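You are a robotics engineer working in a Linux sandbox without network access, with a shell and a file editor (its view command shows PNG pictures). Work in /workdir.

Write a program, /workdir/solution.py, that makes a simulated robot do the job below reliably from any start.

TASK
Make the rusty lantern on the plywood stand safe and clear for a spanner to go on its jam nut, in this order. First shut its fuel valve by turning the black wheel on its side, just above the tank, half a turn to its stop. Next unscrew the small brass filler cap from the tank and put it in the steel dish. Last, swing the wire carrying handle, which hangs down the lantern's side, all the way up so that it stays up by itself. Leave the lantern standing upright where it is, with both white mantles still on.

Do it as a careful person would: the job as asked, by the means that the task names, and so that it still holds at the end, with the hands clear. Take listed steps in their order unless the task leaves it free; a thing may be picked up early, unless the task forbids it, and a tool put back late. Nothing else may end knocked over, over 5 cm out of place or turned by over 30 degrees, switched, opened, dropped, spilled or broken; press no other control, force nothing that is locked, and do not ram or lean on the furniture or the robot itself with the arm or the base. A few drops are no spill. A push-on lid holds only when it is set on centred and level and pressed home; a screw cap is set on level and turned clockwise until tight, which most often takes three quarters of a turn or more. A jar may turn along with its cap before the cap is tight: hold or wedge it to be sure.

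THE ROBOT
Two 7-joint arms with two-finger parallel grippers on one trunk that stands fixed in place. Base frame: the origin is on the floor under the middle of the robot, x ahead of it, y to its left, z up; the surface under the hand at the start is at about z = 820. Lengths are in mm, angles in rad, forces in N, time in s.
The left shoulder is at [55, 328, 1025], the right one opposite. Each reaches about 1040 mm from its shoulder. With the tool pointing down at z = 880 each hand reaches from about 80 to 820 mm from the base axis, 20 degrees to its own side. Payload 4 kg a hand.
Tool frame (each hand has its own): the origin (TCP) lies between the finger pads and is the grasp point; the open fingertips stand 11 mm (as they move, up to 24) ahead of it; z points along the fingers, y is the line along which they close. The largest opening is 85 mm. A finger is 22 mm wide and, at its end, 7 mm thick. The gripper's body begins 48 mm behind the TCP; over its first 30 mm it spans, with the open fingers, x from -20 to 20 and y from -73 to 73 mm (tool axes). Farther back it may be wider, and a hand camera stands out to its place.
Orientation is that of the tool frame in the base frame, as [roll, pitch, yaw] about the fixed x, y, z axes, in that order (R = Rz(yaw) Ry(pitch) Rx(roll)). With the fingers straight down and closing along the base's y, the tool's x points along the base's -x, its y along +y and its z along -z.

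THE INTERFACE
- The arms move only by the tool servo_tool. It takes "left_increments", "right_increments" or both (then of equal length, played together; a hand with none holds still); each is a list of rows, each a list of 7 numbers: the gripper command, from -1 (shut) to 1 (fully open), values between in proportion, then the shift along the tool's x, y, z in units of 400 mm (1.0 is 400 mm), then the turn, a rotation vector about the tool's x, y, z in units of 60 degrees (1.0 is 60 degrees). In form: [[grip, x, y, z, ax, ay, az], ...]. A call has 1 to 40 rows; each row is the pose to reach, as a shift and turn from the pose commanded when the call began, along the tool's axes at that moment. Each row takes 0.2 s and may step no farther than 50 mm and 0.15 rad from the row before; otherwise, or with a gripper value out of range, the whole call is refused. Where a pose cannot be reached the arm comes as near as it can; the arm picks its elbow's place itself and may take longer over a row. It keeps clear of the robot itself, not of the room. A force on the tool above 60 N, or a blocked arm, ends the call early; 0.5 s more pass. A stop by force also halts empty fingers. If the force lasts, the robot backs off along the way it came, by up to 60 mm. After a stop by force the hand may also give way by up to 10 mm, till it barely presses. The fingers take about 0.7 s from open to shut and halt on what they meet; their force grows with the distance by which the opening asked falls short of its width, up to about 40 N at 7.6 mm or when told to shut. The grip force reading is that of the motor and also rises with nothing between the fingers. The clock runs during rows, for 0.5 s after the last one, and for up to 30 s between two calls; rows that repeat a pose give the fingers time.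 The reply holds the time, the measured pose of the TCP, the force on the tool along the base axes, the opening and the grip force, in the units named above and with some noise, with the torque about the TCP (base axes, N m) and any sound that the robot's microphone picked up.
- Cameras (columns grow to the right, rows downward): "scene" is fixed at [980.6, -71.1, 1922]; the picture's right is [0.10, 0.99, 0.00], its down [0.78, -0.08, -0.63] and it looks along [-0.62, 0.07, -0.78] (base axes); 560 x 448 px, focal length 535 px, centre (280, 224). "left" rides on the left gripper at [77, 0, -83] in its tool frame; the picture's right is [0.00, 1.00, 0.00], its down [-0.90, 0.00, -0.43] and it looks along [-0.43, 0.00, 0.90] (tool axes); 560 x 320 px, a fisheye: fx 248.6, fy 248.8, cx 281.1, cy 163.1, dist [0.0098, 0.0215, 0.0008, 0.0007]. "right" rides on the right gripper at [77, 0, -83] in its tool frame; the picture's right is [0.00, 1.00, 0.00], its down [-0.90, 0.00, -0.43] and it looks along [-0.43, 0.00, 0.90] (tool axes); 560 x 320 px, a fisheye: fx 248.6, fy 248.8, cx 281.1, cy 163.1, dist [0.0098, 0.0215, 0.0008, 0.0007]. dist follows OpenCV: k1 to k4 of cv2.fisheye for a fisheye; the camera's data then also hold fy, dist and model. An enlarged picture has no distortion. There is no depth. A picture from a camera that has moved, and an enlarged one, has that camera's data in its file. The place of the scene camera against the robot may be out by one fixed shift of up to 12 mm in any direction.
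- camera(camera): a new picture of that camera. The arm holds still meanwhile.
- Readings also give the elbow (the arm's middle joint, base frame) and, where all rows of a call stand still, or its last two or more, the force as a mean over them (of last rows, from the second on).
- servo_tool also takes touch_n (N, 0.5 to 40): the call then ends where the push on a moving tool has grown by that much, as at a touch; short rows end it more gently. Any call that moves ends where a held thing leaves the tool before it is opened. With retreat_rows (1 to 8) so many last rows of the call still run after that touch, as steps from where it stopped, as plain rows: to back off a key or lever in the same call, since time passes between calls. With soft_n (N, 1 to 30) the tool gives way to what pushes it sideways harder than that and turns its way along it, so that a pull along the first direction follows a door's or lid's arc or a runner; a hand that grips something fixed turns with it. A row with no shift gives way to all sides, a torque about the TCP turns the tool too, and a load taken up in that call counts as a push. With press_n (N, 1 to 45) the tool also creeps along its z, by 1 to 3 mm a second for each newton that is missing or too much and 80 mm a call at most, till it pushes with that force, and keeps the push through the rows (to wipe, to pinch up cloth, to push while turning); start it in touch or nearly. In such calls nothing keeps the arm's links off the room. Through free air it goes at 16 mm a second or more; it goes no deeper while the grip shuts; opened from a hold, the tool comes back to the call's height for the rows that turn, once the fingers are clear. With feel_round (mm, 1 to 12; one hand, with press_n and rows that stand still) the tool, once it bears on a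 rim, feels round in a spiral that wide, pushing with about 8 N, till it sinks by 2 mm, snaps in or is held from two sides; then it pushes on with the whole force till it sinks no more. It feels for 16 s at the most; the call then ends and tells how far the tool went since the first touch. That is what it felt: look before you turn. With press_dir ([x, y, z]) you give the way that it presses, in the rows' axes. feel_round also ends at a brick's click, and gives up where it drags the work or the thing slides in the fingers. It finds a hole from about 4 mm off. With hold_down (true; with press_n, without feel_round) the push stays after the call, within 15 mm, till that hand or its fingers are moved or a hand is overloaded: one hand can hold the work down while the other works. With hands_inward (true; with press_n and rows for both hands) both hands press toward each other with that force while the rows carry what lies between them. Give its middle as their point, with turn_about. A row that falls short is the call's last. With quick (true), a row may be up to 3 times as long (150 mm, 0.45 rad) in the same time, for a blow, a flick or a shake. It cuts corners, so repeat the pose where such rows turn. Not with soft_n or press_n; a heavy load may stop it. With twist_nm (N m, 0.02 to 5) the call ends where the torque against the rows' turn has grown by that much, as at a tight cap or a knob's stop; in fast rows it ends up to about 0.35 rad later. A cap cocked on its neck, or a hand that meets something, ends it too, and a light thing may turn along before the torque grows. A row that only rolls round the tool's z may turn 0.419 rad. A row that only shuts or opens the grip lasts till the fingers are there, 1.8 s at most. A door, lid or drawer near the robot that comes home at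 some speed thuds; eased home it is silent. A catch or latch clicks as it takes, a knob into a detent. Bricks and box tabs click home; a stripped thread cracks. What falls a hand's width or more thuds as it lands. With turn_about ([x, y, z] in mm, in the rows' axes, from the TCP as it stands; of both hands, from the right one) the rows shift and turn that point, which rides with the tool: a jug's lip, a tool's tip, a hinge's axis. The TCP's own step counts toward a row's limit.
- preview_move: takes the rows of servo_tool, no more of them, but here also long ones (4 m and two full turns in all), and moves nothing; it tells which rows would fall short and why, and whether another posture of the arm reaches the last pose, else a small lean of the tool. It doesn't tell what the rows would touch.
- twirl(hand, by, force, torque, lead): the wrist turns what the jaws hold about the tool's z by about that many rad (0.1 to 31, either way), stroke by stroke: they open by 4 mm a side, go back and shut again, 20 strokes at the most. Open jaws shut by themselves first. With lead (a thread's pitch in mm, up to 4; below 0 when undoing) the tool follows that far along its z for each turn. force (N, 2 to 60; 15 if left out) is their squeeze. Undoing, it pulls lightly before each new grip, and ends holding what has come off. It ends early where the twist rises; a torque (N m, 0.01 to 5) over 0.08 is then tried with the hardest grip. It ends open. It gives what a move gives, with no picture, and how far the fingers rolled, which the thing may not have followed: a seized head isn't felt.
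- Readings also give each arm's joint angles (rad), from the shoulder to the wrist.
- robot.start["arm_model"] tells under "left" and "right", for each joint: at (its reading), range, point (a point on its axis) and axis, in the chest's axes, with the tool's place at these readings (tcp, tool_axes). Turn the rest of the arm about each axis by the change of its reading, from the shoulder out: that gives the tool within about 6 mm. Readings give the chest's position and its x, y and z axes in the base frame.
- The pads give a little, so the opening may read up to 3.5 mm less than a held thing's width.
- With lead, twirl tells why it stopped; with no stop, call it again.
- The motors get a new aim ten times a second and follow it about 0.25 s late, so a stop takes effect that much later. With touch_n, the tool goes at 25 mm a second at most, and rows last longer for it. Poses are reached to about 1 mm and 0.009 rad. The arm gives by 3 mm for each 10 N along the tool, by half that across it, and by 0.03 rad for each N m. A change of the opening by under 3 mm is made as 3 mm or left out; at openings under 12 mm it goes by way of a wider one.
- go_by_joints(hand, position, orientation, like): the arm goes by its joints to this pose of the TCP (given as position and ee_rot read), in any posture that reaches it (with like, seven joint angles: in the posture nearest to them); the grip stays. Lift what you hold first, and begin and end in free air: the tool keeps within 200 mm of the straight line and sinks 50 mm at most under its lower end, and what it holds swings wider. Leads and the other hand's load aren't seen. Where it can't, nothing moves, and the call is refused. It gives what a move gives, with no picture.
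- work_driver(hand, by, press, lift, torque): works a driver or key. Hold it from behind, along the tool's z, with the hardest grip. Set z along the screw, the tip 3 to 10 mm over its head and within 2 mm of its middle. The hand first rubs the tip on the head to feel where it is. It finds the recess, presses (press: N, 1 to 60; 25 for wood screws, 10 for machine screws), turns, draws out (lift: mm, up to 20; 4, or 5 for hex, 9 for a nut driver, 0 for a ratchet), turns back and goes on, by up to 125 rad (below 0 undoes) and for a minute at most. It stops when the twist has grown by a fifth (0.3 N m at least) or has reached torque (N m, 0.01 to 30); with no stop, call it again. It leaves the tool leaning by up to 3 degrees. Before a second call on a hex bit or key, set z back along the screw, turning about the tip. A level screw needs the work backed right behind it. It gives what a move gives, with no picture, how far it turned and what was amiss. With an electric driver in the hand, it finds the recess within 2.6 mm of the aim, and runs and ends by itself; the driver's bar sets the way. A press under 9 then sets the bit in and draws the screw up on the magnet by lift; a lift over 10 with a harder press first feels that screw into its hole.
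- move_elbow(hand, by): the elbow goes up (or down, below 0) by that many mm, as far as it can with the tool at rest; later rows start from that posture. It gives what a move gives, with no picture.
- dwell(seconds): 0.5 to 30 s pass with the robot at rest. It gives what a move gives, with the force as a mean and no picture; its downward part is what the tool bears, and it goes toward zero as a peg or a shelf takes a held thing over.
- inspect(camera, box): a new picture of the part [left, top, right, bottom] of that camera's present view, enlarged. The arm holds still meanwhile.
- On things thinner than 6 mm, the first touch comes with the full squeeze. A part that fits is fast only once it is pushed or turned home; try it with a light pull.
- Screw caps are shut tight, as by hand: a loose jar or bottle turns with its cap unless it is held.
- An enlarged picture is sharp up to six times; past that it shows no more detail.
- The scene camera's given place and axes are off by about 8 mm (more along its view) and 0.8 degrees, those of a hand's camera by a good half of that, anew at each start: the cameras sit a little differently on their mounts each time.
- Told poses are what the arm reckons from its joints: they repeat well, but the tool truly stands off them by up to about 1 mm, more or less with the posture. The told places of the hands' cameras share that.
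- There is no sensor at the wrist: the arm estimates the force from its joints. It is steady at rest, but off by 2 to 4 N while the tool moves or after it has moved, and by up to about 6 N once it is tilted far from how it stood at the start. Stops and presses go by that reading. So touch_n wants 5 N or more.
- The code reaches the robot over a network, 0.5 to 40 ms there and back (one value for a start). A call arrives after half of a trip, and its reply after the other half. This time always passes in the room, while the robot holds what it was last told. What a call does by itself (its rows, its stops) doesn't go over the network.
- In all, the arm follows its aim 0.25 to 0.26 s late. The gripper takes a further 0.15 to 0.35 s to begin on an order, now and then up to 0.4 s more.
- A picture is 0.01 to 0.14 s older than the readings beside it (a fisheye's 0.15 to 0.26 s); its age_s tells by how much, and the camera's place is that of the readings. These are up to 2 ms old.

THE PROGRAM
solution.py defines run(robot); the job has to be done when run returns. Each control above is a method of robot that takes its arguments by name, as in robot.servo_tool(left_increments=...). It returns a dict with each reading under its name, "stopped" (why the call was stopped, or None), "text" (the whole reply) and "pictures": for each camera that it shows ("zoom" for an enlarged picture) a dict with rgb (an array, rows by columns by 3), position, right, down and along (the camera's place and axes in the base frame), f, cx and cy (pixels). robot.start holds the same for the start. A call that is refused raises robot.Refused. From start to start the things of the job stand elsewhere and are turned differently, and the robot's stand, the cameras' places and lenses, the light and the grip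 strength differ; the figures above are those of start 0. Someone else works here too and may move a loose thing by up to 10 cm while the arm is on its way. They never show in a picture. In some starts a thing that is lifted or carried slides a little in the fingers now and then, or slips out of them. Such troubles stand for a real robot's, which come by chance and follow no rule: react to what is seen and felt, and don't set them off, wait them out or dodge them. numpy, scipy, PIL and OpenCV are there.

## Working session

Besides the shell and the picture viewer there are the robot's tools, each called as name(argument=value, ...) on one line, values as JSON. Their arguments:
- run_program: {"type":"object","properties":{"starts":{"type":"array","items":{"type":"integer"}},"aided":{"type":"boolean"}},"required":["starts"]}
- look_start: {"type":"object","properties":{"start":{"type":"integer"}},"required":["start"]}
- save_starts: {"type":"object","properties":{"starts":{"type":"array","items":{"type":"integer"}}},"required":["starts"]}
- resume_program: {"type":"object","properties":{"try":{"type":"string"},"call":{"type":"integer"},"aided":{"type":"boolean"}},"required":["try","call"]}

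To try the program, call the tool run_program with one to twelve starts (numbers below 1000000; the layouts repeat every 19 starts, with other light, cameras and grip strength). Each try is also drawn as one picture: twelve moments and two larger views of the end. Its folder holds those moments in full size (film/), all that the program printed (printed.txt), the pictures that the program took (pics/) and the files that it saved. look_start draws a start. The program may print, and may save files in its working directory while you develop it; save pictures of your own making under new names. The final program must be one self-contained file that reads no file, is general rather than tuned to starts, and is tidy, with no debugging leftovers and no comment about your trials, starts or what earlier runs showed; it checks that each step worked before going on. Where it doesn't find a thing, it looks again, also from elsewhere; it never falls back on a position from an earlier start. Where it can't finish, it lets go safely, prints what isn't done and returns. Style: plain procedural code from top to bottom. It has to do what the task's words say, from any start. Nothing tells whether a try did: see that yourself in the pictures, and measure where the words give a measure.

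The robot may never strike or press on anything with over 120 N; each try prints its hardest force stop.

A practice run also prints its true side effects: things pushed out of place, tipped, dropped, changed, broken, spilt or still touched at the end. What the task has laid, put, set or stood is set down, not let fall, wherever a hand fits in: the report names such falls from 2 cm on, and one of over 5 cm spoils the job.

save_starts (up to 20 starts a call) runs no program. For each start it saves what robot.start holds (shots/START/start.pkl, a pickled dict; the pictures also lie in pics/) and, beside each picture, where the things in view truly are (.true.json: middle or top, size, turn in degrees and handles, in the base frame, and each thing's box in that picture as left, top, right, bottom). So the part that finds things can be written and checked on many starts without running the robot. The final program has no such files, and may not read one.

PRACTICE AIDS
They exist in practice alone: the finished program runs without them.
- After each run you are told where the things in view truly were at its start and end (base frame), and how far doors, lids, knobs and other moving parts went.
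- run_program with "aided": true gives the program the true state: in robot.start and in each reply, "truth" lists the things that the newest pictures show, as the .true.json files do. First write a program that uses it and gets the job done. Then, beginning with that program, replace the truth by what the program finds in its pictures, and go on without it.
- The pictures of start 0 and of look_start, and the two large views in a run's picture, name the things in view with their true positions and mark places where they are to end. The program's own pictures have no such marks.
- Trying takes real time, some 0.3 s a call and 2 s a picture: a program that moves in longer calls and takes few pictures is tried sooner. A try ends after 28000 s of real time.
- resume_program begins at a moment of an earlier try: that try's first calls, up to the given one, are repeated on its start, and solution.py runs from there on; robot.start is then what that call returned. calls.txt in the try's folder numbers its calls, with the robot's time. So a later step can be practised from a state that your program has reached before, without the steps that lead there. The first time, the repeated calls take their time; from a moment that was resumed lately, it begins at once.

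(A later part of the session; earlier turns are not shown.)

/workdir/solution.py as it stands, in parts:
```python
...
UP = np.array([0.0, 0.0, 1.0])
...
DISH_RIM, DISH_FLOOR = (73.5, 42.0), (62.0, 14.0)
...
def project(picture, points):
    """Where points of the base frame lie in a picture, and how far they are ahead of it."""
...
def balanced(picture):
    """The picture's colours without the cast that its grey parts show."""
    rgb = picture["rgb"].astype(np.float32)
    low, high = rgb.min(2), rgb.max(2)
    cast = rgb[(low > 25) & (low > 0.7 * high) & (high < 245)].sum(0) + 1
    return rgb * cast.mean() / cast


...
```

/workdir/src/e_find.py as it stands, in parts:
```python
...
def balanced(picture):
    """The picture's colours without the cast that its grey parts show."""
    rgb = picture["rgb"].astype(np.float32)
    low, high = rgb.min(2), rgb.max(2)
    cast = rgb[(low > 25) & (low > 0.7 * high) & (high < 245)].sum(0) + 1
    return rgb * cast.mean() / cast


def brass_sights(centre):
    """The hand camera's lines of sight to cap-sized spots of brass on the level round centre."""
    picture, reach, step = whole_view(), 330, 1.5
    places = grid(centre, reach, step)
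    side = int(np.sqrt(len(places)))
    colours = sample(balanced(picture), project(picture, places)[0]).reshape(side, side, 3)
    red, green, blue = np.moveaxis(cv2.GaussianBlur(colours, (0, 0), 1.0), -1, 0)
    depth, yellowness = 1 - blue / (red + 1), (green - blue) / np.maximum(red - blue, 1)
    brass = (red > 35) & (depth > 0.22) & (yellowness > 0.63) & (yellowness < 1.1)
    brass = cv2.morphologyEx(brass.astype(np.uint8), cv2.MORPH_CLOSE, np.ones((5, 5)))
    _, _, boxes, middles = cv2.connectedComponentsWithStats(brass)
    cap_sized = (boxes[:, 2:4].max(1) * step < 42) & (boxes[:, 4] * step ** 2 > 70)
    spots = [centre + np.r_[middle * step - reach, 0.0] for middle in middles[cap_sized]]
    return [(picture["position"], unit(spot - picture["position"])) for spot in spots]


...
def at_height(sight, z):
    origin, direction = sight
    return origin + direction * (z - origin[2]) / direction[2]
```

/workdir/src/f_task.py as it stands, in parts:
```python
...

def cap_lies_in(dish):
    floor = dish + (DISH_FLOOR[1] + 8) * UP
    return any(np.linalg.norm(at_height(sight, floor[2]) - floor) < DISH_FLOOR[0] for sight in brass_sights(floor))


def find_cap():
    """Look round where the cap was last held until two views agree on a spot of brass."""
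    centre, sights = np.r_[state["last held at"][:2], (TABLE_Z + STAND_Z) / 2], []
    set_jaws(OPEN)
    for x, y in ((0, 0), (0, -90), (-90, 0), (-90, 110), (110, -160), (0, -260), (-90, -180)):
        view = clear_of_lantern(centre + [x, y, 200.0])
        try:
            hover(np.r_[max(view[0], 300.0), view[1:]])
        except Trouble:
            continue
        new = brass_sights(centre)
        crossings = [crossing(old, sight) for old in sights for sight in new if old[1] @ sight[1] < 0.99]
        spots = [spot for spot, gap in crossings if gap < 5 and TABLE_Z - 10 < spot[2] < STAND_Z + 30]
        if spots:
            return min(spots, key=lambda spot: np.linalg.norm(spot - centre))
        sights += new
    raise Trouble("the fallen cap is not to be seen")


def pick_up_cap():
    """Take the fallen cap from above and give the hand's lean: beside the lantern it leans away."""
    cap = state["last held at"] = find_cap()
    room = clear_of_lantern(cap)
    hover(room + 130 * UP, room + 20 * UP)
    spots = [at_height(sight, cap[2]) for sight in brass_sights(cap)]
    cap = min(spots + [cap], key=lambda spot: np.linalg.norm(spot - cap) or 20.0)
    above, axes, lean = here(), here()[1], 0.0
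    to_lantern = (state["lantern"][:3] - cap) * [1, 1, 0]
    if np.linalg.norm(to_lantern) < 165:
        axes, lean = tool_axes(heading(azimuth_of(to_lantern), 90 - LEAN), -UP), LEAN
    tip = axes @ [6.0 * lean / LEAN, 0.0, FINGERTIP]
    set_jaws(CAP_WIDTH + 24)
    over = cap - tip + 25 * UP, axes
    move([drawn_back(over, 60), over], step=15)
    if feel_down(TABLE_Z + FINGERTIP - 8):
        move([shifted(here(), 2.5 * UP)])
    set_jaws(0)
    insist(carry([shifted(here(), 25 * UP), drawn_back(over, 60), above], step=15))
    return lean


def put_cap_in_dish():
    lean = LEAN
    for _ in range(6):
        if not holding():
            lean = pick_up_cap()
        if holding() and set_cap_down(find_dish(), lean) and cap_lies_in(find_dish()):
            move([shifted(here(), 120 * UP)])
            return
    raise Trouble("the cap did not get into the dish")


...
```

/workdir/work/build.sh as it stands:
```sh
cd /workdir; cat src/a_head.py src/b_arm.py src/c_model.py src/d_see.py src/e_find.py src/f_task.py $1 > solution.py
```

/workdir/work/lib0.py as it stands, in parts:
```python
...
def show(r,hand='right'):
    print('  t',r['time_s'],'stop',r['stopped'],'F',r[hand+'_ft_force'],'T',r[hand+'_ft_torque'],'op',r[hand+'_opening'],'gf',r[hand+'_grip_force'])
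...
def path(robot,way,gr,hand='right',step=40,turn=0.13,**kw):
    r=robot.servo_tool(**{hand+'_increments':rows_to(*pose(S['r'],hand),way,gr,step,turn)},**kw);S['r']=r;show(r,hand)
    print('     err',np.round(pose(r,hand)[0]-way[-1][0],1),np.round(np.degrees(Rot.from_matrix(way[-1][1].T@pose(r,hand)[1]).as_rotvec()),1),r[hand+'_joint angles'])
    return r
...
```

View /tmp/e.png

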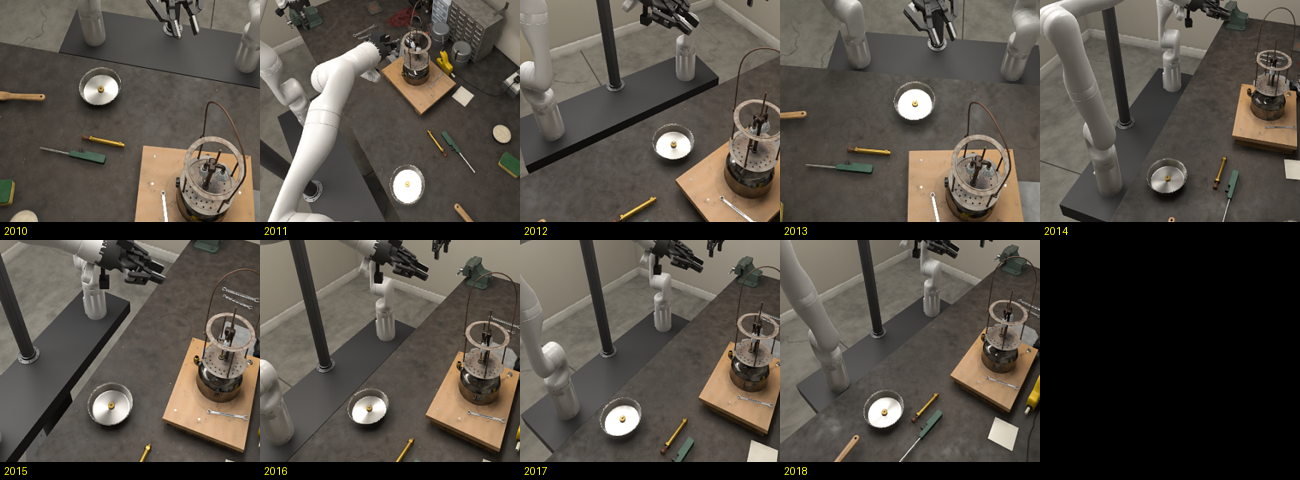

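View /tmp/m.png

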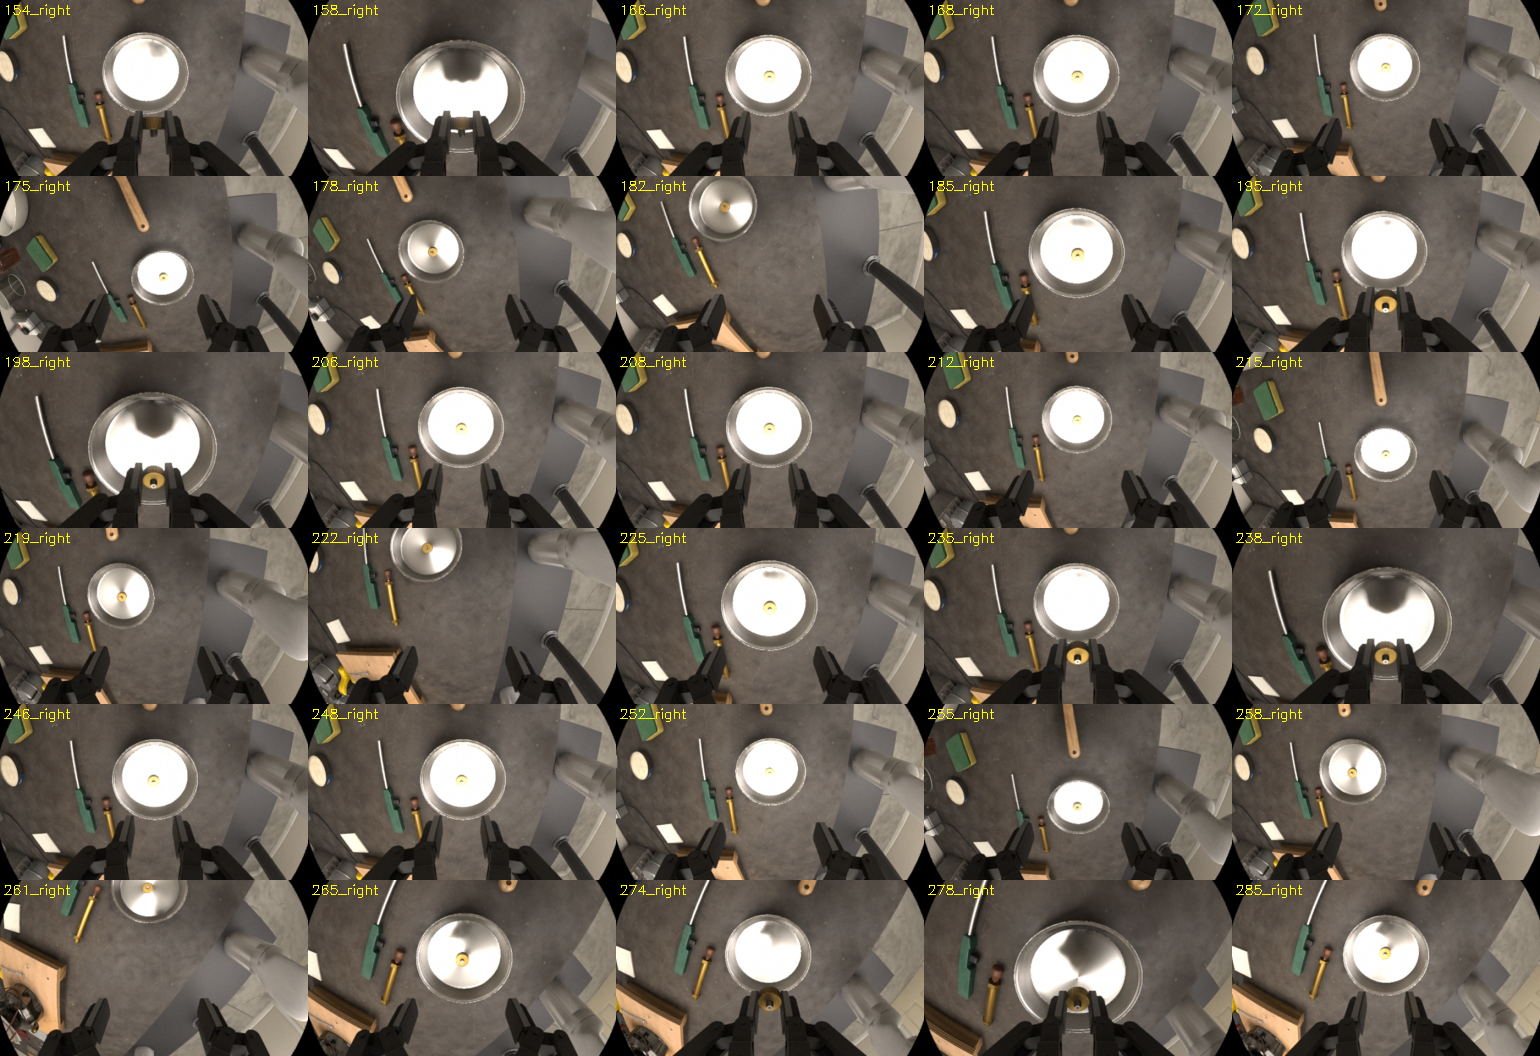

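```bash
cd /workdir; cat > /tmp/c.py <<'EOF'
import sys,json,numpy as np,cv2
from PIL import Image
sys.path.insert(0,'/workdir')
import solution as S
np.set_printoptions(precision=2,suppress=True,linewidth=200)
def load(f):
    j=json.load(open(f[:-4]+'.json')); p={k:(np.array(v,float) if isinstance(v,list) else v) for k,v in j.items()}
    p['rgb']=np.array(Image.open(f).convert('RGB')); return p
if __name__=='__main__':
    for n in (168,248,172,175,287):
        p=load(f'runs/033_start2018/pics/{n}_right.png')
        c=np.array([374,-312,845.]); px=S.project(p,c)[0]; 
        x,y=px.astype(int); sub=p['rgb'][y-18:y+18,x-18:x+18].astype(int)
        m=(sub[...,0]-sub[...,2])>30
        b=S.balanced(p)[y-18:y+18,x-18:x+18]
        r,g,bl=b[m].T
        print(n,m.sum(),'raw',np.median(sub[m],0),'bal',np.median(b[m],0),'depth',np.percentile(1-bl/(r+1),[10,50,90]),'yel',np.percentile((g-bl)/np.maximum(r-bl,1),[10,50,90]))
EOF
python3 /tmp/c.py
```

```text
168 356 raw [254.  244.  169.5] bal [232.87 243.21 187.08] depth [-0.    0.17  0.28] yel [ 0.78  1.32 10.08]
248 297 raw [255. 253. 177.] bal [234.09 252.17 195.06] depth [-0.01  0.13  0.22] yel [0.82 1.49 8.56]
172 232 raw [254.5 248.  173.5] bal [233.51 247.13 191.38] depth [-0.01  0.15  0.24] yel [ 0.89  1.41 10.53]
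175 208 raw [252.  243.  169.5] bal [231.42 242.16 186.75] depth [-0.    0.17  0.23] yel [0.81 1.31 6.39]
287 437 raw [246. 206. 128.] bal [225.21 205.25 141.59] depth [0.06 0.35 0.48] yel [0.7  0.79 1.07]
```

```bash
cd /workdir; python3 - <<'EOF'
p='src/e_find.py'
s=open(p).read()
def rep(a,b):
    global s
    assert s.count(a)==1,(s.count(a),a)
    s=s.replace(a,b)
rep('''without the cast that its grey parts show."""''','''without the cast that its grey parts show; what glare has clipped stays bright."""''')
rep("    return rgb * cast.mean() / cast\n","    return np.maximum(rgb * cast.mean() / cast, rgb * np.clip((rgb - 200) / 45, 0, 1))\n")
rep("(depth > 0.22) & (yellowness > 0.63) & (yellowness < 1.1)","(depth > np.where(red > 235, 0.12, 0.22)) & (yellowness > 0.63) & (yellowness < 1.15)")
open(p,'w').write(s)
p='src/f_task.py'
s=open(p).read()
a=s.index('def cap_lies_in(dish):'); b=s.index('def find_cap():')
s=s[:a]+s[b:]
rep('''def pick_up_cap():''','''def cap_lies_in(dish):
    """Tell whether the cap shows on the dish's floor, from here or else from other places."""
    floor = dish + (DISH_FLOOR[1] + 8) * UP
    if any(np.linalg.norm(at_height(sight, floor[2]) - floor) < DISH_FLOOR[0] for sight in brass_sights(floor)):
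        return True
    return np.linalg.norm(find_cap() - floor) < DISH_FLOOR[0]


def pick_up_cap():''')
open(p,'w').write(s)
EOF
sh work/build.sh; awk 'length>120' solution.py
cat > /tmp/c2.py <<'EOF'
import sys,glob,os,re,numpy as np,importlib.util
sys.path.insert(0,'/tmp'); sys.path.insert(0,'/workdir')
from c import load
import solution as N
sp=importlib.util.spec_from_file_location('old','/workdir/work/final_v1.py'); O=importlib.util.module_from_spec(sp); sp.loader.exec_module(O)
D=[(300,-294),(406,-74),(332,-119),(337,-265),(374,-312),(348,-373),(243,-79),(321,-47),(357,-257),(323,-84),(329,-245),(424,-256),(374,-196),(376,-143),(421,-86),(351,-204),(310,-258),(445,27),(298,-57)]
n=lambda f:int(os.path.basename(f)[:3])
tot=np.zeros(2,int)
for r in sorted(glob.glob('runs/0[23][0-9]_start*')):
    if r[5:8] not in('021','022','027','028','029','033'): continue
    st=int(r.split('start')[1]); floor=np.array([*D[st%19],842.])
    a=sorted(glob.glob(r+'/pics/*_right.png')); z=sorted(glob.glob(r+'/pics/*_zoom.png'))
    if len(z)<10: continue
    out=['','']
    for f in [f for f in a if n(z[-5])<n(f)<n(z[-4])-1]:
        p=load(f)
        if p['along'][2]>-0.8: continue
        for k,M in enumerate((O,N)):
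            M.whole_view=lambda p=p:p
            d=[np.linalg.norm(M.at_height(s,842)-floor) for s in M.brass_sights(floor)]
            out[k]+=str(sum(x<62 for x in d)); tot[k]+=sum(x>=62 for x in d)
    if out[0]!=out[1] or out[1][-1]!='1' or out[1][0]!='0': print(r[5:],*out)
print('spots outside the dish',tot)
EOF
python3 /tmp/c2.py
```

```text
022_start1020 011111100110011111 011111111110011111
033_start2018 0101001110100001100100001110111 0111111110111111110111111110111
spots outside the dish [89 89]
```

```bash
cd /workdir; sed -i 's/            move(\[shifted(here(), 120 \* UP)\])/            attempt([shifted(here(), 120 * UP)])/' src/f_task.py; sh work/build.sh; cp solution.py work/final_v2.py; diff work/final_v1.py solution.py | grep -c '^[<>]'; grep -n "120 \* UP\|dbg\|truth" solution.py; python3 -c "import solution"
```

```text
21
996:            attempt([shifted(here(), 120 * UP)])
```

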